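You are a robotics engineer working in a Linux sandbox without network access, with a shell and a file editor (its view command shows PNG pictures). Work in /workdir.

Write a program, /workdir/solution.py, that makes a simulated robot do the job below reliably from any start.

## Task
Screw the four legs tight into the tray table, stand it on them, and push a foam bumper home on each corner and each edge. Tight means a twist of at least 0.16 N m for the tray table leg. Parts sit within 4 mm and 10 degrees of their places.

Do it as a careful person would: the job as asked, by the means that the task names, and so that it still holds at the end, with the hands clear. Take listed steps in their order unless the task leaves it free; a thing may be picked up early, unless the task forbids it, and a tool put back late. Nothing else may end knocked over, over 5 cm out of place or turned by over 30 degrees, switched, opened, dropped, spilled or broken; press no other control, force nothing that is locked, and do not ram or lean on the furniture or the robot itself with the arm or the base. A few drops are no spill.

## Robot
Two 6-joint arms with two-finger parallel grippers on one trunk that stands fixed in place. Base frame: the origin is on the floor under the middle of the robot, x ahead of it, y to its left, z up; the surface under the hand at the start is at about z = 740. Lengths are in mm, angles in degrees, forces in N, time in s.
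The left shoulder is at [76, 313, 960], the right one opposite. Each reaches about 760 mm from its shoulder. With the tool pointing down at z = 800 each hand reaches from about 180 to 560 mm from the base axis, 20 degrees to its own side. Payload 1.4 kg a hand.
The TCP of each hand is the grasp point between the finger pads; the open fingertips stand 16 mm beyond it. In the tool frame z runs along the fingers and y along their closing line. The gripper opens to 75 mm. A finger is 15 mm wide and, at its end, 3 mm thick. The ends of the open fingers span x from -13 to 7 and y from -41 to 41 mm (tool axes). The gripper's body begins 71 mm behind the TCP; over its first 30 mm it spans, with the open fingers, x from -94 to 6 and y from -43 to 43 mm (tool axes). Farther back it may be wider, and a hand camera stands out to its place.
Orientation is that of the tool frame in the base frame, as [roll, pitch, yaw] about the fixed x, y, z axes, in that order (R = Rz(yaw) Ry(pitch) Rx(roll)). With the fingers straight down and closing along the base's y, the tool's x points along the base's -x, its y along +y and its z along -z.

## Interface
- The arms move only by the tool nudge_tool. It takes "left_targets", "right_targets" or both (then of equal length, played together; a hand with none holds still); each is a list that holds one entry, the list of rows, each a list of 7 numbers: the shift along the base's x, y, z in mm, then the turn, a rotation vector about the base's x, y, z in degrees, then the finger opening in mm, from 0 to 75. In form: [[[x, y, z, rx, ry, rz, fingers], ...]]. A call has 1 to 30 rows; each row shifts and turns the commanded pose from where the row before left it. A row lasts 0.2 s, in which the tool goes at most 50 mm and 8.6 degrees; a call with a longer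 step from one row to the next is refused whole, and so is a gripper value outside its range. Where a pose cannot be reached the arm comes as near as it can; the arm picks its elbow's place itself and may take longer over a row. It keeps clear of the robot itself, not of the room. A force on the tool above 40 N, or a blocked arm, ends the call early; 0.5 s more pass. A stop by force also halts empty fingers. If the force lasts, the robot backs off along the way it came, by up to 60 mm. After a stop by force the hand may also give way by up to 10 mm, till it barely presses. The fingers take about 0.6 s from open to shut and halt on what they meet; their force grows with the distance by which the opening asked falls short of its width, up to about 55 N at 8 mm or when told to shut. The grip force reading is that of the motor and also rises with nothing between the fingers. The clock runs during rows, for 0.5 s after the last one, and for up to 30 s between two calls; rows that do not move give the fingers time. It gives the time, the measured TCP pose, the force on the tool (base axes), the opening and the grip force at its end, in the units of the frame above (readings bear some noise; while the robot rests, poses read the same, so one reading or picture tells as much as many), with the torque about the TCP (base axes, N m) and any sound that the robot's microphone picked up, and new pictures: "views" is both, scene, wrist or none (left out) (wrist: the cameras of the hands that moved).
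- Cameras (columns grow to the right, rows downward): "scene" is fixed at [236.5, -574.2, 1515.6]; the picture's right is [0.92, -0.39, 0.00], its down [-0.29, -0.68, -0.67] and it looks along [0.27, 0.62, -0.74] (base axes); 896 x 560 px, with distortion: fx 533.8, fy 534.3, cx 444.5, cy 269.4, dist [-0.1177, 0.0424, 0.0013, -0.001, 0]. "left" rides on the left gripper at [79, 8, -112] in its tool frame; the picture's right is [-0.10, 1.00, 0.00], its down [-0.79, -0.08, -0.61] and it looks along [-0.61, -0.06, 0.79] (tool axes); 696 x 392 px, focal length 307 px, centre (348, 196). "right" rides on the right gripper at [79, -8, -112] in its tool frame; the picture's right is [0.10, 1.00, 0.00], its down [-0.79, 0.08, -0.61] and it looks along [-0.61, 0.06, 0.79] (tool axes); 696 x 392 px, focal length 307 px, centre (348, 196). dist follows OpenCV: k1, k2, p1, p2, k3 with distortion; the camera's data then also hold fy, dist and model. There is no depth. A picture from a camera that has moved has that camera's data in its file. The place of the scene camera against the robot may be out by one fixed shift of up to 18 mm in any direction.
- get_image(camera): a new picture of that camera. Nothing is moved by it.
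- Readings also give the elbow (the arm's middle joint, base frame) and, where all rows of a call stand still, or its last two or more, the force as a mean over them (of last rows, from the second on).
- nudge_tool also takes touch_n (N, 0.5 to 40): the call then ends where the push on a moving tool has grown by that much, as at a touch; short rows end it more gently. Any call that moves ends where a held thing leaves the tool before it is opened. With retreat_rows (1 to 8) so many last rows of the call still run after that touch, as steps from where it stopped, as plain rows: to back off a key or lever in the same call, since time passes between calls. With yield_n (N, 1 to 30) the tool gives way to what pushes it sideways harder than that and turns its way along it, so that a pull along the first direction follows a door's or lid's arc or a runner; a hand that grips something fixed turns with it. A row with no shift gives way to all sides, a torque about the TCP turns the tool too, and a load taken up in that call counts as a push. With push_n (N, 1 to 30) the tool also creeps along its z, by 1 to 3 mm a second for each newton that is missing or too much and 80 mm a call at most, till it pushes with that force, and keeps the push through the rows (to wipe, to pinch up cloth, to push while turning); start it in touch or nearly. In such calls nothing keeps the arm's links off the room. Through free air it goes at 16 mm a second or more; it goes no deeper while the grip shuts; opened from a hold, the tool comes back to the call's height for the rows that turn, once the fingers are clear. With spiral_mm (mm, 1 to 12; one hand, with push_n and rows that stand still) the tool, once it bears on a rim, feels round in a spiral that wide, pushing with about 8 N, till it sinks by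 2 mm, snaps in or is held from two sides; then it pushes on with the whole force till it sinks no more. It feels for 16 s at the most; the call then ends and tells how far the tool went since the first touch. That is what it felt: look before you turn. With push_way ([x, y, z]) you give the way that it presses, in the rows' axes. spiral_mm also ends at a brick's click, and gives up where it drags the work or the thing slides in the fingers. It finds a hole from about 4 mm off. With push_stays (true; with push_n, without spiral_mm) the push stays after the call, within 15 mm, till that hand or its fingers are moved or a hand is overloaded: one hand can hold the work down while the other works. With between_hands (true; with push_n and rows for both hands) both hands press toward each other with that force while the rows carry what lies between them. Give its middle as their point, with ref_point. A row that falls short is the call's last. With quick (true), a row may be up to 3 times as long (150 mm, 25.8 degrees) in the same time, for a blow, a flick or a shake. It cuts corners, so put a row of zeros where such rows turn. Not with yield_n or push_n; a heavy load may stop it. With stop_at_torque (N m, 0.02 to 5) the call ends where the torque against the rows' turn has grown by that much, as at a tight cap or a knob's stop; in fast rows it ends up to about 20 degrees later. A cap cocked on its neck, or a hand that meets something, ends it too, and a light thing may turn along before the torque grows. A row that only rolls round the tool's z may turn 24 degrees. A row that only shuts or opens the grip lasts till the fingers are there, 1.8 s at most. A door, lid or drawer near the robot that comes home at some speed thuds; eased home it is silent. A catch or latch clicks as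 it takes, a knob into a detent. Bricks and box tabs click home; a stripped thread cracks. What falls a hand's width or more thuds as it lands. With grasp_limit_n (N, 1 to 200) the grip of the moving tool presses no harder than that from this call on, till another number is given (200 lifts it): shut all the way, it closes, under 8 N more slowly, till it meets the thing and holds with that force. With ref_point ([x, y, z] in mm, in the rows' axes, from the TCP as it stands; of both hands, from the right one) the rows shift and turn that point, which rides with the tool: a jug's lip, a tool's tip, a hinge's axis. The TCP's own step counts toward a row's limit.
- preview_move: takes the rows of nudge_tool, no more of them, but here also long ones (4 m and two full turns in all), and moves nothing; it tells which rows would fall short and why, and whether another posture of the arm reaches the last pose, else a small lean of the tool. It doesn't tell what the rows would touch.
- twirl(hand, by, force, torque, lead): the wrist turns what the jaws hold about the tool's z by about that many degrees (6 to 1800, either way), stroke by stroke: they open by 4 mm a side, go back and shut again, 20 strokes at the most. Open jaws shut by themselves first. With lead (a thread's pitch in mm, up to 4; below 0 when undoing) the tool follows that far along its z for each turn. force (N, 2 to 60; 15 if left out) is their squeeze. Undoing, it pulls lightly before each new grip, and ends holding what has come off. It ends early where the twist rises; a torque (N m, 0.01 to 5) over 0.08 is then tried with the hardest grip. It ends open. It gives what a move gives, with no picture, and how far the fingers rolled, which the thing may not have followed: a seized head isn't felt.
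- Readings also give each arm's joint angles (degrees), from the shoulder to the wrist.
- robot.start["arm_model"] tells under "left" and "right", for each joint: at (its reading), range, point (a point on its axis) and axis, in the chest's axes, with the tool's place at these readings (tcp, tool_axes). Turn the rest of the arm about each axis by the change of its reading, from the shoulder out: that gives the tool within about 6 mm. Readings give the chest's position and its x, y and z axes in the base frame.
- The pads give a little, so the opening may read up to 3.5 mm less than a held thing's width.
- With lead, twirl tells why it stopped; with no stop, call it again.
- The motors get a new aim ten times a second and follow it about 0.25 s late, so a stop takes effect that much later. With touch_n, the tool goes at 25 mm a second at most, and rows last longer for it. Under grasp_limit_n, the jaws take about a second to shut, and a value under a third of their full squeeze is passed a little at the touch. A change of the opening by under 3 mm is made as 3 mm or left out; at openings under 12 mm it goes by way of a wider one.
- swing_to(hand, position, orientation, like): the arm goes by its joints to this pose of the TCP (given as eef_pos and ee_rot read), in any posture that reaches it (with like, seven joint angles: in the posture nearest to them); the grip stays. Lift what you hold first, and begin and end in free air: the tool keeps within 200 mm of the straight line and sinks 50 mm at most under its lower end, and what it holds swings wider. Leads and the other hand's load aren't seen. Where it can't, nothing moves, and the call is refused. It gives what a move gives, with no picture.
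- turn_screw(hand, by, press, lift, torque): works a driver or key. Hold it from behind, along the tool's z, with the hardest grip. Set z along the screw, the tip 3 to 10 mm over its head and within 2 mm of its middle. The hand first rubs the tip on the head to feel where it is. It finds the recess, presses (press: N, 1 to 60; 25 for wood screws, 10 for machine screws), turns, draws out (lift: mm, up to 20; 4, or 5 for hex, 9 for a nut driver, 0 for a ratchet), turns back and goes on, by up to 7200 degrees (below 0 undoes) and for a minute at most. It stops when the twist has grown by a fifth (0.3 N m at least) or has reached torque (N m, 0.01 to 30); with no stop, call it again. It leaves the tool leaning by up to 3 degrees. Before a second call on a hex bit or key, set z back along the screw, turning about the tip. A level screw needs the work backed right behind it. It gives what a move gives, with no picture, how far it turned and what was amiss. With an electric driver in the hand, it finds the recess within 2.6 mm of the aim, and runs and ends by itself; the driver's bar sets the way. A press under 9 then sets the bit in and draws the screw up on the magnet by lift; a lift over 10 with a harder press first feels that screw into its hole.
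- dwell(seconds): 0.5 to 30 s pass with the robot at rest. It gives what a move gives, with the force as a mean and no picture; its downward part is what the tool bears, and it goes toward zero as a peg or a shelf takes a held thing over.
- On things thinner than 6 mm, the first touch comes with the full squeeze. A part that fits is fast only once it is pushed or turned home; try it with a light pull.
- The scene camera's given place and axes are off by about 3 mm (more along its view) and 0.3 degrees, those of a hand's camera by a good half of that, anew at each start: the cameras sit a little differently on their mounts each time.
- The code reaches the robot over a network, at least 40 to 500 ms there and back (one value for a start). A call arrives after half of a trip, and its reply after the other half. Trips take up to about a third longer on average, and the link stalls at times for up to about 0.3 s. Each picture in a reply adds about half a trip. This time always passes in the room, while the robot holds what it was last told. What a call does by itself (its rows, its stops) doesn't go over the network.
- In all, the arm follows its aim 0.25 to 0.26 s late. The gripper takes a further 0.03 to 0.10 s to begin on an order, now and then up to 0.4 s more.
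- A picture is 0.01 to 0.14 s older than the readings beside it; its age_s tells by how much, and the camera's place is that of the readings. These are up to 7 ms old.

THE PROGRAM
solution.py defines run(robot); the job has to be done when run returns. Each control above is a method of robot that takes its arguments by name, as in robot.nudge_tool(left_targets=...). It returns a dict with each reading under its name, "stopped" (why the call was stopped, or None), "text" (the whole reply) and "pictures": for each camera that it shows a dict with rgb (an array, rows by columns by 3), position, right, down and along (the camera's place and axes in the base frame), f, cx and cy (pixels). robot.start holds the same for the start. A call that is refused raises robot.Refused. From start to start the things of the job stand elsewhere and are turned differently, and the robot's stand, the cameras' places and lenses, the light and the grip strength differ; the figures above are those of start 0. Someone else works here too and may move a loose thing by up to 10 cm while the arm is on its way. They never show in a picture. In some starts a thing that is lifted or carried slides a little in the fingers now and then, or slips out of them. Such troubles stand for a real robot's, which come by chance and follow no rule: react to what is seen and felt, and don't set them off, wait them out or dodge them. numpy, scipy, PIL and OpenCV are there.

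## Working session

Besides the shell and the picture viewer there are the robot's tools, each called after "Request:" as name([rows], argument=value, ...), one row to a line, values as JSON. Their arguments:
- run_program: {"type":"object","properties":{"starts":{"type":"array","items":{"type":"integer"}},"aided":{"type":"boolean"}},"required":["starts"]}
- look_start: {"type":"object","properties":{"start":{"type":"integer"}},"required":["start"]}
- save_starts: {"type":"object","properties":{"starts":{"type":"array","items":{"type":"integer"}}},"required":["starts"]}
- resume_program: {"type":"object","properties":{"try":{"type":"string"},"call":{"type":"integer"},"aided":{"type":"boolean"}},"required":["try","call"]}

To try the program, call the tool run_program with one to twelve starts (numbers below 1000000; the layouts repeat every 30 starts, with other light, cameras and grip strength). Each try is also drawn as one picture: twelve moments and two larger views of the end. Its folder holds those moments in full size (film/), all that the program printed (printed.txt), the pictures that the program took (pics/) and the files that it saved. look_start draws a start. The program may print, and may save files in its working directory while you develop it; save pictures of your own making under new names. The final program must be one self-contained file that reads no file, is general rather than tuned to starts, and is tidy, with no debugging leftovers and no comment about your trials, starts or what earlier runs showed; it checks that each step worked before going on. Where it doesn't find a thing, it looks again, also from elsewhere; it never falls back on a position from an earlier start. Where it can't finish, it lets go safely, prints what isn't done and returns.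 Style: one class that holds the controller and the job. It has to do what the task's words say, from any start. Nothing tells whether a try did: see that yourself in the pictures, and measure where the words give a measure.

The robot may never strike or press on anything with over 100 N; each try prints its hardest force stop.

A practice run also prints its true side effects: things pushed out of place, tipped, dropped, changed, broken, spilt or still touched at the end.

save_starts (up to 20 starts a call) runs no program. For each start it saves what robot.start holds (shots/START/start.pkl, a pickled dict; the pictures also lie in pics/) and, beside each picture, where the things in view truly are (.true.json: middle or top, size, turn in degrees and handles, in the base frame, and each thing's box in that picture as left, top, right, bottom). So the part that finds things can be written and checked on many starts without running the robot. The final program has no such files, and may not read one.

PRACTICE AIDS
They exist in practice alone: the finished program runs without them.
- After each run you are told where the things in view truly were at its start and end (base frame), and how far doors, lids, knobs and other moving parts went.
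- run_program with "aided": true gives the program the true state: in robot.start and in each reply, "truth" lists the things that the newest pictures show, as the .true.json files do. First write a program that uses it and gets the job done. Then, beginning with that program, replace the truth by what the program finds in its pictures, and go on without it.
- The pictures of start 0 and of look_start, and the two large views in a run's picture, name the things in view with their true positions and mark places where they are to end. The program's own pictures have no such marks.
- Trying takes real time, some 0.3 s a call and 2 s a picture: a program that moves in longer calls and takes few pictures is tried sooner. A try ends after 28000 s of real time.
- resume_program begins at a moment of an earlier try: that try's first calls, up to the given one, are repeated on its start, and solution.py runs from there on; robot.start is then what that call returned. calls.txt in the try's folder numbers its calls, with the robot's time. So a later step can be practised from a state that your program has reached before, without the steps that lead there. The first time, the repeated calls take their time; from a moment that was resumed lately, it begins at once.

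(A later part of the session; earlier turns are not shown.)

```bash
cd /workdir; cat src/g_legs.py src/h_turn.py
```

```text
    # -------------------------------------------------------------------------------------- legs

    def leg_grasps(self, name):
        """Grasps across a leg from all sides but below, in its frame, with their costs."""
        turns = spin(2, self.random.uniform(0, 360, 8000)) @ spin(1, self.random.uniform(0, 360, 8000))
        poses = self.place(name) @ turns
        turns = turns[(poses[:, 2, 2] < -0.3) & (np.abs(poses[:, 2, 1]) < 0.7)].repeat(8, 0)
        along = self.random.uniform(-52, 52, len(turns))
        grasps = shift(0, 0, along) @ turns
        depth = self.off_the_ground(name, grasps, GRASP_OPENING)
        behind = (LEG_HALF + along * np.sign(turns[:, 2, 2])) * np.abs(turns[:, 2, 2]) - depth
        costs = depth / 8 + 4 * (self.place(name) @ turns)[:, 2, 1] ** 2 + (along / 52) ** 4
        keep = (depth < 12) & (behind < 50)
        return (grasps @ shift(0, 0, -depth))[keep], costs[keep]

    def top_grasp(self, hand, name):
        """The best grasp from above on the foot of a standing leg, or None."""
        grasps = shift(0, 0, LEG_HALF - TOP_GRIP) @ pointing_down(np.arange(0, 360, 7.5))
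        costs = self.feasible(hand, (self.place(name) @ grasps)[:, None] @ WITHDRAWING, 0, LEG_OPENING, [name])
        return grasps[np.argmin(costs)] if np.isfinite(costs.min()) else None

    def stand_up(self, name, hand):
        """Stands a leg on its bored end near this hand, or lays it so that this can be done next."""
        grasps, costs = self.leg_grasps(name)
        turns = spin(2, np.arange(0, 360, 15))
        spots = self.resting_places(name, shift(0, 0, [LEG_HALF]), 28)
        distance = length((spots[:, :3, 3] - BASE[hand])[:, :2])
        spots, distance = (part[(distance > 260) & (distance < 480)] for part in (spots, distance))
        plan = self.plan_move(name, HANDS, grasps, costs + 3 * grasps[:, 2, 2] + 3, GRASP_OPENING,
                              (spots[:, None] @ turns).reshape(-1, 4, 4),
                              np.repeat(np.maximum(distance - 430, 0) / 30, len(turns)))
        if plan is None or plan.cost > 9:
            lying = self.resting_places(name, turns @ shift(0, 0, 15) @ spin(1, 90.9), 14)
            outward = (lying[:, :3, 3] - BASE["left"]) * [1, 1, 0]
            wishes = 3 * (1 + (unit(outward) * lying[:, :3, 2]).sum(1)) + np.abs(length(outward) - 430) / 60
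            rolled = (lying[:, None] @ turns).reshape(-1, 4, 4)
            plan = self.plan_move(name, HANDS, grasps, costs, GRASP_OPENING, rolled,
                                  wishes.repeat(len(turns))) or plan
        if plan is None:
            return False
        self.pick_up(plan.hand, name, plan.grasp, GRASP_OPENING, 30)
        self.set_down(plan.hand, plan.target, GRASP_OPENING)
        return True

    def stud(self, index):
        return carry(self.place("tray"), STUDS)[index]

    def over_stud(self, hand, index, height, rolls):
        """Tool poses that point down at a stud from this height, at these rolls about it."""
        stud = self.stud(index)
        return shift(*stud + height * Z) @ pointing_down(heading(stud - BASE[hand]) + rolls)

    def bore(self, name, index):
        """Where the bored end of a leg is, as seen from the foot of a stud."""
        return (self.place(name) @ shift(0, 0, -LEG_HALF))[:3, 3] - self.stud(index)

    def set_on_stud(self, hand, name, index):
        """Takes a standing leg by its foot and taps it down on a stud till it slips over."""
        def lowered_to(height):
            poses = self.holding(hand, shift(*self.stud(index)) @ shift(0, 0, LEG_HALF + np.asarray(height)))
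            turn = heading(self.stud(index) - BASE[hand]) + 70 - heading(-poses[..., :3, 0])
            return shift(*self.stud(index)) @ spin(2, turn) @ shift(*-self.stud(index)) @ poses

        self.pick_up(hand, name, self.top_grasp(hand, name), LEG_OPENING, 29)
        self.travel(hand, self.joints_for(hand, lowered_to(34)), hold=2)
        rings = [(0, 4), (1.4, 6), (2.7, 10)]
        for rings in (rings[:2], rings):
            self.check_hold(hand)
            correction, way = np.zeros(3), lowered_to([36, 36, 27, 18, 8.5])
            for spot in (radius * spin(2, 360 * i / count)[:3, 0] for radius, count in rings for i in range(count)):
                path = self.joints_for(hand, shift(*spot + correction) @ way)
                path[:, 4:], path[:2, 0] = self.arms[hand].aim[4:], path[:2, 0] + [-1.2, -0.6]
                self.drive({hand: path}, 0.22, 1, {hand: 0})
                miss = self.bore(name, index)
                if miss[2] < 12.5:
                    self.glide(hand, shift(0, 0, 1 - miss[2]) @ self.place(hand), 0.2, 1)
                    if self.bore(name, index)[2] < 10:
                        self.seat(name, index, shift(*STUDS[index] + (LEG_HALF + 5) * Z))
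                        self.things[name].turned = 0
                        return
                correction[:2] += 0.8 * np.clip(spot - miss, -6, 6)[:2]
            self.glide(hand, lowered_to(28), 0.3)
        raise RuntimeError(f"the {name} didn't find its stud")

    def seat(self, name, index, pose):
        """From now on a part has this pose on the tray."""
        self.put(name, self.place("tray") @ pose, np.zeros(6))
        thing = self.things[name]
        thing.pose, thing.parent, thing.seat = pose, "tray", index
        self.loosen(name, (0.3, 0.3, 1.5, 0.3, 0.3, 0.3))

    def twist_felt(self, hand):
        return self.reply[hand + "_ft_torque"][2]

    def screw_in(self, hand, name):
        """Turns a leg down its stud, the last of it in small steps, till it bears well over the twist asked."""
        leg = self.things[name]

        def turning(first, last, height=-1.5):
            return self.over_stud(hand, leg.seat, 2 * LEG_HALF - TOP_GRIP + 2 + height,
                                  np.linspace(first, last, int(abs(last - first) / 8) + 2)[1:])

        rolls = np.arange(110, -111, -5.0)
        rolls = rolls[slack(self.joints_for(hand, self.over_stud(hand, leg.seat, 110, rolls))) > 2]
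        if len(rolls) < 18:
            raise RuntimeError(f"the {name} is out of reach")
        self.park(OTHER[hand])
        roll = wrapped(heading(-self.place(hand)[:3, 0]) - heading(self.stud(leg.seat) - BASE[hand]))
        self.clasp(hand, name, 29, 28)
        twist = 0
        for step in range(90):
            if roll - rolls[-1] < 12:
                self.glide(hand, turning(roll, rolls[0], 1), 2.2, 1, fingers=(LEG_OPENING, 0))
                roll = rolls[0]
                if abs(self.arms[hand].width - 28) > 4:
                    self.things[name].lost = leg.turned < 300
                    raise RuntimeError(f"the {hand} hand lost the {name}")
            turn = min(max(THREAD - 35 - leg.turned, 5 if twist > 0.12 else 11), roll - rolls[-1])
            leg = self.things[name]
            leg.turned, roll = leg.turned + turn, roll - turn
            self.exert({hand: (turning(roll + turn, roll), np.zeros(3))}, 2 if turn > 12 else 0.7)
            twist = self.twist_felt(hand)
            if twist > 0.33 and turn < 12:
                self.seat(name, leg.seat, shift(*STUDS[leg.seat] + (LEG_HALF + 0.3) * Z))
                self.done.add(name)
                break
            if twist > 0.2 and turn >= 12:
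                leg.turned = max(leg.turned, THREAD)
        self.release(hand, LEG_OPENING)
        self.loosen("tray", (3, 3, 0, 0, 0, 1.5))

    def reachable_studs(self, motion=np.eye(4)):
        """For each stud its nearer hand, and how far beyond that hand's reach it lies."""
        studs = carry(motion @ self.place("tray"), STUDS)
        distances = np.array([length((studs - BASE[hand])[..., :2]) for hand in HANDS])
        return distances.argmin(0), np.maximum(distances.min(0) - 462, 0)

    def next_leg_step(self):
        """Does whatever brings the legs nearer to being tight on their studs."""
        nearer, beyond = self.reachable_studs()
        for name in LEGS:
            index = self.things[name].seat
            if index is not None and name not in self.done:
                hand = HANDS[nearer[index]]
                self.reach(hand, name, self.top_grasp(hand, name), LEG_OPENING)
                return self.screw_in(hand, name)
        taken = [self.things[name].seat for name in LEGS]
        loose = [name for name in LEGS if self.things[name].seat is None]
        studs = sorted((index for index in range(4) if index not in taken and beyond[index] == 0),
                       key=lambda index: (-nearer[index], -self.stud(index)[0]))
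        if not studs:
            return self.shift_tray()
        for index in studs:
            hand = HANDS[nearer[index]]
            for name in loose:
                if self.place(name)[2, 2] > 0.97 and self.top_grasp(hand, name) is not None:
                    self.set_on_stud(hand, name, index)
                    return self.screw_in(hand, name)
        slab = placed_spheres(self.place("tray"), SHAPES["tray"].spheres)
        loose.sort(key=lambda name: self.place(name)[0, 3] / 3 + between(self.spheres_of([name]), slab))
        for name in loose:
            self.confirm(name)
            if self.stand_up(name, HANDS[nearer[studs[0]]]):
                return None
        raise RuntimeError("no loose leg is within reach")

    # ------------------------------------------------------------------------ moving the whole tray

    def table_parts(self):
        return ["tray"] + self.riders("tray")

    def plan_both_hands(self, parts, ways, costs, motions, opening):
        """The best ways, one for each hand, on which the hands hold two parts of the table and keep apart."""
        options = []
        for hand, name in zip(HANDS, parts):
            others = [part for part in self.table_parts() if part != name or name == "tray"]
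            totals = self.feasible(hand, ways[hand], costs[hand], opening, [name], 3, carried=(others, motions))
            best = np.argsort(totals)[:min(24, np.isfinite(totals).sum())]
            if not len(best):
                return None
            spheres = self.spheres_at(hand, self.joints_for(hand, ways[hand][best]), opening)
            options.append((best, totals[best], spheres[..., 2 * len(FINGER_SPHERES):, :]))
        (left, left_costs, left_spheres), (right, right_costs, right_spheres) = options
        gaps = between(left_spheres[:, None], right_spheres[None]).min(-1)
        totals = np.where(gaps > 12, left_costs[:, None] + right_costs + 40 / np.maximum(gaps, 1), np.inf)
        i, j = np.unravel_index(np.argmin(totals), totals.shape)
        if not np.isfinite(totals[i, j]):
            return None
        return SimpleNamespace(parts=parts, motions=motions, opening=opening, cost=totals[i, j],
                               ways={"left": ways["left"][left[i]], "right": ways["right"][right[j]]})

    def take_table(self, plan, width, squeeze):
        """Each hand grips its part; the first two poses of its way lead in to the grasp."""
        grasps = {hand: inverse(self.place(name)) @ plan.ways[hand][1] for hand, name in zip(HANDS, plan.parts)}
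        for hand, name in zip(HANDS, plan.parts):
            self.reach(hand, name, grasps[hand], plan.opening, inverse(plan.ways[hand][1]) @ plan.ways[hand][0])
            self.clasp(hand, name, width, squeeze)

    def shift_tray(self):
        """Slides the tray by two of its legs to where the free studs are in reach and it lies across."""
        tray, board = self.place("tray"), self.place("board")
        taken = [self.things[name].seat for name in LEGS]
        skew = wrapped(90 - heading(tray[:3, 0]), 180)
        turns = np.r_[skew * np.array([0, 0.33, 0.67, 1]), skew - 180 * np.sign(skew)]
        x, y, turn = grid(np.arange(max(board[0, 3] - 130, 330), 440, 15), board[1, 3] + np.arange(-120, 121, 15), turns)
        share = np.linspace(0, 1, 7)
        motions = (shift(np.outer(x - tray[0, 3], share), np.outer(y - tray[1, 3], share), 0) @ shift(*tray[:3, 3])
                   @ spin(2, np.outer(turn, share)) @ shift(*-tray[:3, 3]))
        free = [index for index in range(4) if index not in taken]
        beyond = self.reachable_studs(shift(8, 0, 0) @ motions[:, -1])[1][:, free]
        rim = np.concatenate([block(np.linspace(-153, 153, 14), (-103, 103), [6]),
                              block((-153, 153), np.linspace(-103, 103, 10), [6])])
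        rim = placed_spheres(motions[:, 1:] @ tray, np.c_[rim, np.full(len(rim), 12)])
        gaps = self.gap_from([name for name in self.things if name not in self.table_parts()], rim).min(-1)
        costs = ((beyond > 0).sum(1) * 3 + beyond.sum(1) / 20 + np.abs(wrapped(turn - skew, 180)) / 8
                 + np.maximum(12 - gaps, 0) / 4 + length(np.c_[x - tray[0, 3], y - tray[1, 3]]) / 100)
        mounted = [name for name in LEGS if name in self.done]
        pairs = sorted(((a, b) for a in mounted for b in mounted if a != b),
                       key=lambda pair: self.place(pair[1])[1, 3] - self.place(pair[0])[1, 3])[:3]
        order = np.argsort(costs)
        for goal in np.r_[order[:4], order[4:200:10]]:
            steps = np.concatenate([motions[goal, :1], motions[goal], motions[goal, -1:]])
            for legs in pairs:
                ways, leanings = {}, {}
                for hand, name in zip(HANDS, legs):
                    yaw, lean = grid(np.arange(0, 360, 15), np.arange(-30, 51, 10))
                    grasps = self.place(name) @ shift(0, 0, LEG_HALF - TOP_GRIP) @ pointing_down(yaw, lean)
                    ways[hand], leanings[hand] = steps @ grasps[:, None], np.abs(lean) / 25
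                    ways[hand][:, [0, -1]] = ways[hand][:, [0, -1]] @ WITHDRAWING[1]
                plan = self.plan_both_hands(legs, ways, leanings, steps, LEG_OPENING)
                if plan:
                    return self.drag(plan)
        raise RuntimeError("the tray can't be slid into reach")

    def drag(self, plan):
        """Slides the tray along by two legs, pulling as hard as its friction asks."""
        self.take_table(plan, 29, 10)
        motions = plan.motions[1:-1]
        tray, starts = self.place("tray"), np.array([self.place(hand)[:3, 3] for hand in HANDS])
        corners = carry(motions @ tray, block((-120, 120), (-85, 85), [0]))
        rubbing = unit(np.diff(corners, axis=0)) * TRAY_FRICTION / 4
        grips = carry(motions[1:], starts)
        span, middle = grips[:, 0] - grips[:, 1], grips.mean(1, keepdims=True)
        couple = np.cross(np.cross(corners[1:] - middle, rubbing).sum(1) * Z, span) / length(span)[:, None] ** 2
        self.exert({hand: (motions[1:] @ self.place(hand), rubbing.sum(1) / 2 + SIDE[hand] * couple)
                    for hand in HANDS}, 0.3, 2)
        self.relax(*HANDS)
        ends = np.array([self.place(hand)[:3, 3] for hand in HANDS])
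        turn = spin(2, heading(ends[0] - ends[1]) - heading(starts[0] - starts[1]))
        self.things["tray"].pose = shift(*ends.mean(0)[:2], 0) @ turn @ shift(*-starts.mean(0)[:2], 0) @ tray
        self.loosen("tray", (5, 5, 0, 0, 0, 2.5))
        for hand in HANDS:
            self.release(hand, LEG_OPENING + 10)
        self.confirm("tray")


    # ---------------------------------------------------------------------- turning the table over

    def across(self):
        """The tray's pose, turned by half a turn if need be so that its x axis points to the left."""
        return self.place("tray") @ spin(2, 0 if self.place("tray")[1, 0] > 0 else 180)

    def holders(self):
        return [hand for hand in HANDS if self.arms[hand].held]

    def carry_table(self, motions, shares):
        """The hands that hold the table take it through these motions, bearing these shares of its weight."""
        hands = self.holders()
        weights = np.multiply.outer(shares, Z) * TABLE_WEIGHT / len(hands)
        middle = np.mean([self.place(hand)[:3, 3] for hand in hands], 0)
        levers = motions[:, :3, :3] @ (carry(self.place("tray"), TABLE_CENTRE)[0] - middle)
        self.exert({hand: (motions @ self.place(hand), weights, np.cross(levers, weights) / 1000)
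                    for hand in hands}, 0.4, 2, at_once=True)
        for hand in hands:
            self.show("carry", hand)
            L("   miss", self.arms[hand].aim - self.arms[hand].joints, self.arms[hand].load, self.truth_near(middle, "top"))

    def watch_table(self, spread, frame=None):
        """Looks at the table, which is being held and may have moved by this much."""
        self.loosen("tray", spread, frame)
        if min(self.arms[hand].width for hand in self.holders()) < 4:
            raise RuntimeError("the table slipped out of the fingers")
        supports = [self.absorb(view) for view in self.pictures(*self.holders())]
        L("   table", self.place("tray")[:3, 3], np.arccos(self.place("tray")[2, 2]) / RAD, self.errs(["tray"]), self.lowest("tray"))
        return any(self.is_seen("tray", support) for support in supports)

    def plan_tipping(self):
        """The hands lift the table by its far legs and turn with it, then let the legs pivot in the pads."""
        table, board = self.across(), self.place("board")
        outward, best = -table[:3, 1], None
        legs = [max(LEGS, key=lambda name: self.place(name)[:3, 3] @ (outward + SIDE[hand] * table[:3, 0]))
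                for hand in HANDS]
        for rigid, spare in zip(*grid((65, 55), (10, 35, 60))):
            angles = np.r_[0, np.linspace(0, rigid, 6), np.linspace(rigid, ON_EDGE, 6), ON_EDGE]
            poses = rolling(table, -angles)
            feet = carry(inverse(board) @ poses[-1], block((-117, 117), [81], [137]))[:, 0].min()
            slide = (spare - BOARD_HALF[0] - feet) * np.minimum(angles / rigid, 1)
            lifts = np.r_[0, 0, 8, 16, 16, 16, 16, np.zeros(7)]
            motions = shift(*np.outer(outward, slide) + np.outer(Z, lifts)) @ poses @ inverse(table)
            first, last = grid(np.arange(-20, 41, 5), np.arange(0, 61, 5))
            leans = first[:, None] + np.minimum(angles, rigid)
            leans += (last - leans[:, -1])[:, None] * np.maximum(angles - rigid, 0) / (ON_EDGE - rigid)
            ways = {}
            for hand, name in zip(HANDS, legs):
                hinges = (motions @ self.place(name) @ shift(0, 0, LEG_HALF - 45))[:, :3, 3]
                ways[hand] = shift(*hinges.T) @ pointing_down(heading(outward), leans)
                ways[hand][:, [0, -1]] = ways[hand][:, [0, -1]] @ WITHDRAWING[1]
            costs = (first - last + 60) / 60 + (65 - rigid) / 20 + 8 / spare
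            plan = self.plan_both_hands(legs, ways, dict.fromkeys(HANDS, costs), motions, LEG_OPENING)
            if plan and (best is None or plan.cost < best.cost):
                best = plan
        return best

    def tilt(self):
        return np.arccos(np.clip(self.place("tray")[2, 2], -1, 1)) / RAD

    def tip_onto_edge(self, plan):
        """Tips the table toward the robot till it rests on a long edge and two feet."""
        self.take_table(plan, 29, 200)
        self.attach("tray", "left")
        self.carry_table(plan.motions[1:7], [0.5, 1, 1, 1, 1, 1])
        self.watch_table((3, 1, 3, 1, 4, 1), self.place("left"))
        self.carry_table(shift(0, 0, [-3 - self.lowest("tray")[1]]), [0])
        self.attach("tray", None)
        self.send({hand: self.finger_row(hand, 0) for hand in HANDS}, grasp_limit_n=16)
        for share in (0.45, 0.65, 1, 1):
            self.touches_ground("tray")
            table, tilt = self.across(), self.tilt()
            shares = np.linspace(0, share, 5)[1:]
            poses = rolling(table, -shares * (ON_EDGE - tilt))
            along, edge = table[:3, 0], carry(table, TABLE_SECTION)[3]
            weight = np.cross(carry(poses, TABLE_CENTRE)[:, 0] - edge, Z) @ along * TABLE_WEIGHT / 2
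            moves = {}
            for hand in HANDS:
                now = self.place(hand)
                hinges = carry(poses @ inverse(table), now[None, :3, 3])[:, 0]
                turn = difference(plan.ways[hand][-2], now)[3:] @ along * np.r_[0, 0, 0, along]
                radial = np.cross(np.cross(along, hinges - edge), along)
                forces = (np.cross(along, radial) * ((weight - PIVOT_FRICTION) / length(radial) ** 2)[:, None]
                          - 2 * unit(radial))
                tools = np.array([moved(shift(*hinge - now[:3, 3]) @ now, turn * part)
                                  for hinge, part in zip(hinges, shares)])
                moves[hand] = tools, forces, along * PIVOT_FRICTION / 1000
            self.exert(moves, 0.3, 2)
            for hand in HANDS:
                self.show("tip", hand)
                L("   miss", difference(moves[hand][0][-1], self.place(hand)), self.truth_near(edge, "top"))
            self.things["tray"].pose = poses[-1] @ inverse(table) @ self.place("tray")
            is_seen = self.watch_table((2, 4, 2, 4, 0.5, 1), poses[-1] @ shift(0, 115, 0))
            if is_seen and self.tilt() > ON_EDGE - 3:
                break
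        self.relax(*HANDS)
        for hand in HANDS:
            self.release(hand, LEG_OPENING + 10)
        self.loosen("tray", (3, 3, 0, 0, 0, 1))
        self.confirm("tray")

    def plan_standing(self):
        """One hand pinches the slab's top edge, carries the table to its place and rolls it onto its feet."""
        table, board = self.across(), self.place("board")
        table = table @ spin(2, 0 if table[2, 1] < 0 else 180)
        angles = np.r_[np.full(4, self.tilt()), 115, 125, 135, 145, 152, 160, 180, 180]
        shares, lifts = np.r_[0, 0, 0, 0.25, 0.5, 0.75, 0.95, np.ones(5)], np.r_[0, 0, 40, 45, 45, 35, 15, np.zeros(5)]
        poses = shift(0, 0, lifts) @ rolling(table, self.tilt() - angles)
        spot, angle, roll = grid((-25, 0, 25), np.arange(-50, 51, 10), (90, -90))
        pinches = shift(spot, 14 - TRAY_HALF[1], 0) @ spin(2, angle - 90) @ spin(1, -90) @ spin(2, roll)
        x, y, turn = grid(board[0, 3] + np.arange(-75, 76, 25), board[1, 3] + np.arange(-90, 91, 30),
                          np.arange(-90, 91, 15))
        wishes = np.hypot(x - 400, y) / 100 + np.abs(turn) / 90
        parts, best = self.table_parts(), None
        spheres = self.spheres_of(parts)[::2]
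        for count, i in enumerate(np.argsort(wishes)):
            if best and wishes[i] + 2 > best.cost:
                break
            turned = poses.copy()
            turned[:, :3, :3] = (spin(2, turn[i] * shares) @ poses)[:, :3, :3]
            path = carry(spin(2, turn[i]), poses[:, :3, 3] - poses[-1, :3, 3])[:, :2] + [x[i], y[i]]
            turned[:, :2, 3] = poses[0, :2, 3] + np.outer(shares, path[7] - poses[0, :2, 3])
            turned[7:, :2, 3] = path[7:]
            motions = turned @ inverse(table)
            feet = carry(inverse(board) @ turned[-1], STUDS)[:, :2]
            if ((np.abs(feet) > BOARD_HALF - 25).any()
                    or self.clearance(placed_spheres(motions[2:], spheres), parts, floor=False).min() < 8):
                continue
            ways = motions @ (table @ pinches)[:, None]
            ways[:, -2:, :3, :3] = ways[:, -3:-2, :3, :3]
            ways[:, [0, -1]] = ways[:, [0, -1]] @ WITHDRAWING[1]
            for hand in HANDS:
                costs = self.feasible(hand, ways, wishes[i] + np.abs(spot) / 25 + (angle / 50) ** 2,
                                      GRASP_OPENING, parts, 3, 10, (parts, motions))
                if costs.min() < (best.cost if best else np.inf):
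                    best = SimpleNamespace(hand=hand, way=ways[np.argmin(costs)], poses=motions @ self.place("tray"),
                                           cost=costs.min())
        return best

    def tip_onto_feet(self, plan):
        hand = plan.hand
        self.reach(hand, "tray", inverse(plan.poses[0]) @ plan.way[1], GRASP_OPENING)
        self.clasp(hand, "tray", 12)
        self.attach("tray", hand)
        self.watch_table((2, 0.5, 2, 1, 2, 1), self.place(hand))
        self.carry_table(plan.poses[1:10] @ inverse(self.place("tray")), [0.5, 1, 1, 1, 1, 0.9, 0.4, 0.2, 0.25])
        self.watch_table((2, 0.5, 2, 1, 2, 1), self.place(hand))
        self.attach("tray", None)
        self.touches_ground("tray")
        table = self.place("tray")
        table = table @ spin(2, 0 if table[2, 1] < 0 else 180)
        motions = rolling(table, (self.tilt() - 180) * np.linspace(0.25, 1, 4)) @ inverse(table)
        tools = np.tile(self.place(hand), (4, 1, 1))
        tools[:, :3, 3] = (motions @ tools)[:, :3, 3] + np.outer([1, 0.6, 0.2, 0], 8 * Z)
        self.exert({hand: (tools, np.outer([1, 1, 1, 0], 3 * Z))}, 0.3, 2, fingers=(38, None))
        self.things["tray"].pose = motions[-1] @ self.place("tray")
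        self.loosen("tray", (5, 5, 3, 2, 2, 3))
        self.stands_upright("tray")
        self.release(hand, GRASP_OPENING + 5)
        self.confirm("tray")
```

```bash
cd /workdir; cat dev/harness.py dev/sim.py dev/mock.py dev/m_b4.py build.py dev/m_legs.py dev/m_t1.py dev/m_t2.py
```

```text
# ---- development harness
import pickle as _pickle, time as _time, traceback as _tb, signal as _signal, base64 as _b64, zlib as _zlib
np.set_printoptions(precision=1, suppress=True, linewidth=200)
_LOG = open('log.txt', 'w')
def L(*a):
    print(f'[{_REC.n} {_REC.t:.0f}]', *a, file=_LOG, flush=True)
class _Rec:
    def __init__(s, robot, n=0):
        s.r = robot; s.n = n; s.t = 0; s.Refused = robot.Refused; s.start = robot.start; s.calls = []; s.truth = None; s.t0 = _time.time()
    def __getattr__(s, name):
        def call(**k):
            if s.n > MAX_CALLS or _time.time() - s.t0 > MAX_WALL: raise SystemExit('too long')
            try: d = getattr(s.r, name)(**k)
            except s.Refused as e:
                L('REFUSED', name, e); raise
            s.n += 1; s.t = d.get('time', s.t)
            if d.get('pictures'): s.truth = d.get('truth')
            e = {a: b for a, b in d.items() if a != 'pictures'}; e['n'] = s.n; e['call'] = (name, k)
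            e['pictures'] = {c: {a: b for a, b in p.items() if a != 'rgb'} for c, p in d.get('pictures', {}).items()}
            s.calls.append(e)
            if d.get('stopped'): L('STOPPED', d['stopped'])
            for line in d.get('text', '').split('\n'):
                if any(w in line.lower() for w in ('sound', 'heard', 'click', 'thud', 'crack')): L('SOUND', line)
            return d
        return call
def _state(a):
    return dict(cov=a.cov, arms={h: dict(vars(x)) for h, x in a.arms.items()}, things={n: dict(vars(x)) for n, x in a.things.items()},
                extra={k: v for k, v in vars(a).items() if k not in ('cov', 'arms', 'things', 'robot', 'views', 'reply', 'trace', 'marks')})
def _load(a, st):
    a.cov = st['cov']; a.arms = {h: SimpleNamespace(**x) for h, x in st['arms'].items()}
    a.things = {n: SimpleNamespace(**x) for n, x in st['things'].items()}; a.done = set(); vars(a).update(st['extra'])
def _short(n): return n[0] + n[1] + n[-1]
_NAMES = {'tray': 'tray table top', 'leg': 'tray table leg', 'corner bumper': 'corner bumper', 'long bumper': 'long edge bumper', 'short bumper': 'short edge bumper'}
def _centre(kind, M):
    return carry(M, np.array([{'tray': (0, 0, 8), 'leg': (0, 0, 0), 'corner bumper': (12.9, 12.9, 0)}.get(kind, (0, 4, 0))], float))[0]
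class Dev(Assembler):
    def __init__(s, robot):
        super().__init__(robot); s.trace = []; s.marks = {}
    def errs(s, names=None):
        out = {}
        if not _REC.truth: return out
        for n in names or s.things:
            k = s.things[n].kind; T = [t for t in _REC.truth if t['name'] == _NAMES.get(k)]
            if T:
                B = [t for t in _REC.truth if 'board' in t['name']]; c = _centre(k, s.place(n))
                if B: b = s.place('board'); c = carry(inverse(b), c[None])[0] + [*B[0]['centre'][:2], 746]
                t = min(T, key=lambda t: length(c - t['centre'])); out[_short(n)] = (c - t['centre'], t['yaw'], t['tilt'])
        return out
    def absorb(s, view):
        H = s.place(view.hand); sup = super().absorb(view); d = difference(s.place(view.hand), H)
        L('  look', view.hand, 'innov', round(length(d[:3]), 1), round(length(d[3:]), 2), ' '.join(f'{_short(n)}:{x.pixels:.0f}/{x.share:.2f}/{x.worst:.2f}' + '!' * s.things[n].lost for n, x in sup.items() if x.pixels > 30 and (x.worst < .6 or s.things[n].parent in HANDS)),
          *[f'{k}{e}' for k, e in s.errs([n for n in sup if s.things[n].parent in HANDS] or ['board']).items()])
        st = _state(s); st.pop('cov'); s.trace.append((_REC.n, view.hand, _pickle.dumps(st)))
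        return sup
    def search(s, name, views, *a, **k):
        r = super().search(name, views, *a, **k)
        L('  search', name, r, *([s.place(name)[:3, 3], s.place(name)[:3, 2].round(1), heading(s.place(name)[:3, 0]).round(0)] if r else [])); return r
    def note(s, name, score, ev, sup):
        L('    cand', name, round(float(score), 2), round(ev), s.place(name)[:3, 3], s.place(name)[:3, 2], s.place(name)[:3, 1], ' '.join(f'{x.pixels:.0f}/{x.share:.2f}' for x in sup))
    def settle(s, hand, *a, **k):
        n = _REC.n; r = super().settle(hand, *a, **k); L('  settle', hand, round(r, 2), 'calls', _REC.n - n); return r
    def grip(s, hand, opening, **k):
        r = super().grip(hand, opening, **k); L('  grip', hand, round(opening, 1), '->', r, s.reply[hand + '_finger_force']); return r
    def plan_move(s, name, *a, **k):
        r = super().plan_move(name, *a, **k)
        L('  plan', name, *([r.hand, round(r.cost, 1), 'slant', round(np.arccos(-r.grasp[2, 2]) / RAD), 'at', r.grasp[:3, 3], 'to', r.target[:3, 3], r.target[:3, 2]] if r else [None])); return r
    def twist_felt(s, hand):
        r = super().twist_felt(hand); L('  twist', r, 'lag', s.arms[hand].lag, s.truth_near(s.place(hand)[:3, 3])); return r
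    def bore(s, name, index):
        r = super().bore(name, index); L('  bore', r, s.truth_near(s.place(name)[:3, 3])); return r
    def truth_near(s, p, word='leg'):
        T = [t for t in getattr(s, 'reply', {}).get('truth') or [] if isinstance(t, dict) and word in t['name']]
        return min([(t['centre'], t['yaw'], t['tilt']) for t in T], key=lambda t: length(p - t[0])) if T else ''
    def mark(s, tag):
        L('MARK', tag); s.marks[_REC.n] = _pickle.dumps(_state(s))
    def show(s, tag, hand):
        d = s.reply; arm = s.arms[hand]
        L(tag, hand, 'p', s.place(hand)[:3, 3], 'q', arm.joints, 'lag', arm.lag, 'F', d[hand + '_ft_force'], d[hand + '_ft_torque'], 'w', arm.width)
def _traced(name):
    def method(s, *a, **k):
        s.mark(name + ' ' + ' '.join(str(x) for x in a if isinstance(x, (str, int)))); t = _time.process_time()
        try: return getattr(Assembler, name)(s, *a, **k)
        except RuntimeError as e:
            L('FAILED', name, e); raise
    setattr(Dev, name, method)
for _n in ('find','stand_up','set_on_stud','screw_in','tighten','shift_tray','drag','pick_up','set_down','turn_over','tip_onto_edge','tip_onto_feet','rake','fit_bumper','push_home','spin_table','recover'):
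    if hasattr(Assembler, _n): _traced(_n)
MAX_CALLS, MAX_WALL, RESUME = 4000, 3600, None
def run(robot):
    global _REC
    def stop(*a): raise SystemExit('watchdog')
    try: _signal.signal(_signal.SIGVTALRM, stop); _signal.setitimer(_signal.ITIMER_VIRTUAL, 2400, 5)
    except Exception: pass
    _REC = _Rec(robot, RESUME[0] if RESUME else 0)
    if RESUME:
        a = Dev.__new__(Dev); a.robot = _REC; a.views = []; a.trace = []; a.marks = {}; _load(a, _pickle.loads(_zlib.decompress(_b64.b64decode(RESUME[1]))))
    else: a = Dev(_REC)
    try: main(a)
    except BaseException:
        L(_tb.format_exc()); print(_tb.format_exc()[-700:])
    a.mark('end')
    _pickle.dump(dict(calls=_REC.calls, trace=a.trace, marks=a.marks, start={k: v for k, v in robot.start.items()}), open('trace.pkl', 'wb'))
    print('calls', _REC.n, 'time', _REC.t, 'cpu', round(_time.process_time()), 'wall', round(_time.time() - _REC.t0))
def _pf(s, names, index):
    r = Assembler.plan_fitting(s, names, index)
    L('  fitting', index, s.seat_frame(s.things[names[0]].kind, index)[:2, 3], *([r.name, r.hand, round(r.cost, 1), 'at', r.grasp[:3, 3], r.grasp[:3, 2], 'q', s.joints_for(r.hand, s.seat_frame(s.things[r.name].kind, index) @ r.grasp), 'hold', (s.place('tray') @ r.hold)[:3, 3], s.joints_for(OTHER[r.hand], s.place('tray') @ r.hold)] if r else [None])); return r
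Dev.plan_fitting = _pf
"""sim.py MAIN state...   (state: start number of /tmp/sv, or run:call) kinematic dry run without pictures"""
exec(open('/workdir/dev/lib.py').read())
VERB='-v' in sys.argv
import collections
class Fake:
    class Refused(Exception): pass
    def __init__(s,a): s.a=a
    def __getattr__(s,name):
        def call(**k):
            _REC.n+=1;_REC.t+=.6;d=collections.defaultdict(lambda:[0,0,0]);d['stopped']=None;d['text']=''
            if _REC.n>3000: raise SystemExit('too many calls')
            for h in HANDS:
                arm=s.a.arms[h];d[h+'_joint angles']=to_readings(h,arm.aim);d[h+'_grip_width']=max(arm.opening,s.a.fake_width.get(h,0) if arm.opening<1 else 0)
                for r in k.get(h+'_targets',[[]])[0]: assert max(length(np.array(r[:3]))/50,length(np.array(r[3:6]))/8.6)<=(3 if k.get('quick') else 1),r
            _REC.t+=.2*max(len(k.get(h+'_targets',[[]])[0]) for h in HANDS)
            return d
        return call
class Sim(Dev):
    def look(s,hand):
        s.pics+=1;_REC.n+=1;_REC.t+=1.1
        return {n:SimpleNamespace(pixels=300,share=1,worst=1) for n in s.things}
    def pictures(s,*hands):
        s.pics+=len(hands);_REC.n+=1;_REC.t+=1.1;return list(hands)
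    def absorb(s,view): return {n:SimpleNamespace(pixels=300,share=1,worst=1) for n in s.things}
    def survey(s): pass
    def clasp(s,hand,name,width,*a,**k):
        s.fake_width[hand]=width-1;return super().clasp(hand,name,width,*a,**k)
    def learn_friction(s,*a): pass
def sim_state(x):
    a=Sim.__new__(Sim);a.views=[];a.trace=[];a.marks={}
    if ':' in x: r,n=x.split(':');_load(a,pickle.loads(run_of(r)['marks'][int(n)]))
    else: _load(a,pickle.load(open(f'/workdir/dev/sv/sv{x}.pkl','rb')))
    a.robot=Fake(a);a.pics=0;a.fake_width={h:x.width for h,x in a.arms.items() if x.held}
    for arm in a.arms.values(): arm.size=(392,696);arm.focal=307;arm.centre=np.array([347.5,195.5])
    return a
_REC=SimpleNamespace(n=0,t=0,truth=None)
if os.path.exists('/workdir/dev/simx.py'): exec(open('/workdir/dev/simx.py').read())
if __name__=='__main__' and sys.argv[0].endswith('sim.py'):
    exec(open(f'/workdir/dev/{sys.argv[1]}.py').read())
    for x in [x for x in sys.argv[2:] if x!='-v']:
        a=sim_state(x);_REC.n=_REC.t=0;t=time.time()
        try: main(a)
        except BaseException: print(_tb.format_exc()[-900:])
        print('==',x,'calls',_REC.n,'pics',a.pics,'t',round(_REC.t),'cpu',round(time.time()-t),flush=True)
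import sys,pickle,json,numpy as np,time,os,signal
sys.path.insert(0,'/workdir/dev')
from plib import fk,ik,canon,uncanon,mat,rpy,Rot
class Mock:
    class Refused(Exception): pass
    def __init__(s,n):
        s.start=pickle.load(open(f'/workdir/shots/{n}/start.pkl','rb'));th={}
        for c in('scene','left','right'):
            for t in json.load(open(f'/workdir/shots/{n}/pics/000_{c}.true.json'))['things']: th[t['name'],tuple(t['centre'])]=t
        s.start['truth']=list(th.values());s.d=dict(s.start);s.n=0
        s.P={h:(np.array(s.d[h+'_eef_pos']),mat(s.d[h+'_ee_rot'])) for h in('left','right')}
    def rep(s,pics=False):
        s.n+=1;d=dict(s.d);d['time']=s.n
        for h,(p,R) in s.P.items():
            q=ik(h,p,R);d[h+'_eef_pos']=list(p);d[h+'_ee_rot']=list(rpy(R));d[h+'_mean force']=[0,0,0]
            if q is not None: d[h+'_joint angles']=uncanon(h,q)
        if not pics: d['pictures']={}
        return d
    def nudge_tool(s,views=None,**k):
        for h in('left','right'):
            for r in k.get(h+'_targets',[[]])[0]:
                assert np.linalg.norm(r[:3])<=50 and np.linalg.norm(r[3:6])<=8.6 and 0<=r[6]<=75,r
                p,R=s.P[h];s.P[h]=(p+r[:3],Rot.from_rotvec(r[3:6],degrees=True).as_matrix()@R);s.d[h+'_grip_width']=r[6]
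            assert len(k.get(h+'_targets',[[]])[0])<=30
        return s.rep(views)
    def swing_to(s,hand,position,orientation,like=None): s.P[hand]=(np.array(position),mat(orientation));return s.rep()
    def get_image(s,camera): return dict(stopped=None,text='',truth=s.start['truth'],pictures={camera:s.start['pictures'][camera]})
    def __getattr__(s,n): return lambda **k:s.rep()
if __name__=='__main__':
    os.makedirs('/tmp/mock',exist_ok=True);os.chdir('/tmp/mock');g={'__name__':'sol'};exec(open('/workdir/solution.py').read(),g)
    for n in sys.argv[1:]: m=Mock(int(n));t=time.time();g['run'](m);print('MOCK DONE calls',m.n,'cpu',time.time()-t)
def main(a):
    for i in range(14):
        if a.done>=set(BUMPERS): break
        a.mark('step');a.next_bumper_step()
    L('tray',a.place('tray')[:3,3],heading(a.place('tray')[:3,0]),a.done)
"""build.py [final | MAIN [run call]]"""
import sys,glob,pickle,zlib,base64
src=''.join(open(f).read() for f in sorted(glob.glob('/workdir/src/[a-y]_*.py')))
if sys.argv[1]=='final': src+=open('/workdir/src/z_run.py').read()
else:
    src+=open('/workdir/dev/harness.py').read()+open(f'/workdir/dev/{sys.argv[1]}.py').read()
    if len(sys.argv)>2:
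        n=int(sys.argv[3]);m=pickle.load(open(f'/workdir/runs/{sys.argv[2]}/trace.pkl','rb'))['marks'][n]
        src+=f'\nRESUME=({n},{base64.b64encode(zlib.compress(m))!r})\n'
compile(src,'solution.py','exec');open('/workdir/solution.py','w').write(src);print(len(src.split('\n')),'lines')
def main(a):
    if not a.things: a.survey(); a.mark('surveyed')
    for i in range(22):
        if a.done>=set(LEGS): break
        a.next_leg_step()
    L('tray',a.place('tray')[:3,3],heading(a.place('tray')[:3,0]),a.done)
def main(a):
    p=a.plan_tipping()
    if p is None: raise SystemExit('no plan')
    L('plan',p.cost,[(np.arcsin(p.ways[h][[1,6,-1],0,2])/RAD).round() for h in HANDS],(p.motions[-1]@a.place('tray'))[:3,3])
    a.tip_onto_edge(p)
def main(a):
    p=a.plan_standing()
    if p is None: raise SystemExit('no plan')
    L('plan',p.hand,p.cost,(inverse(a.place('tray'))@p.way[1])[:3,2:].T,p.poses[-1][:3,3],heading(p.poses[-1][:3,0]))
    L(a.joints_for(p.hand,p.way))
    a.tip_onto_feet(p)
```

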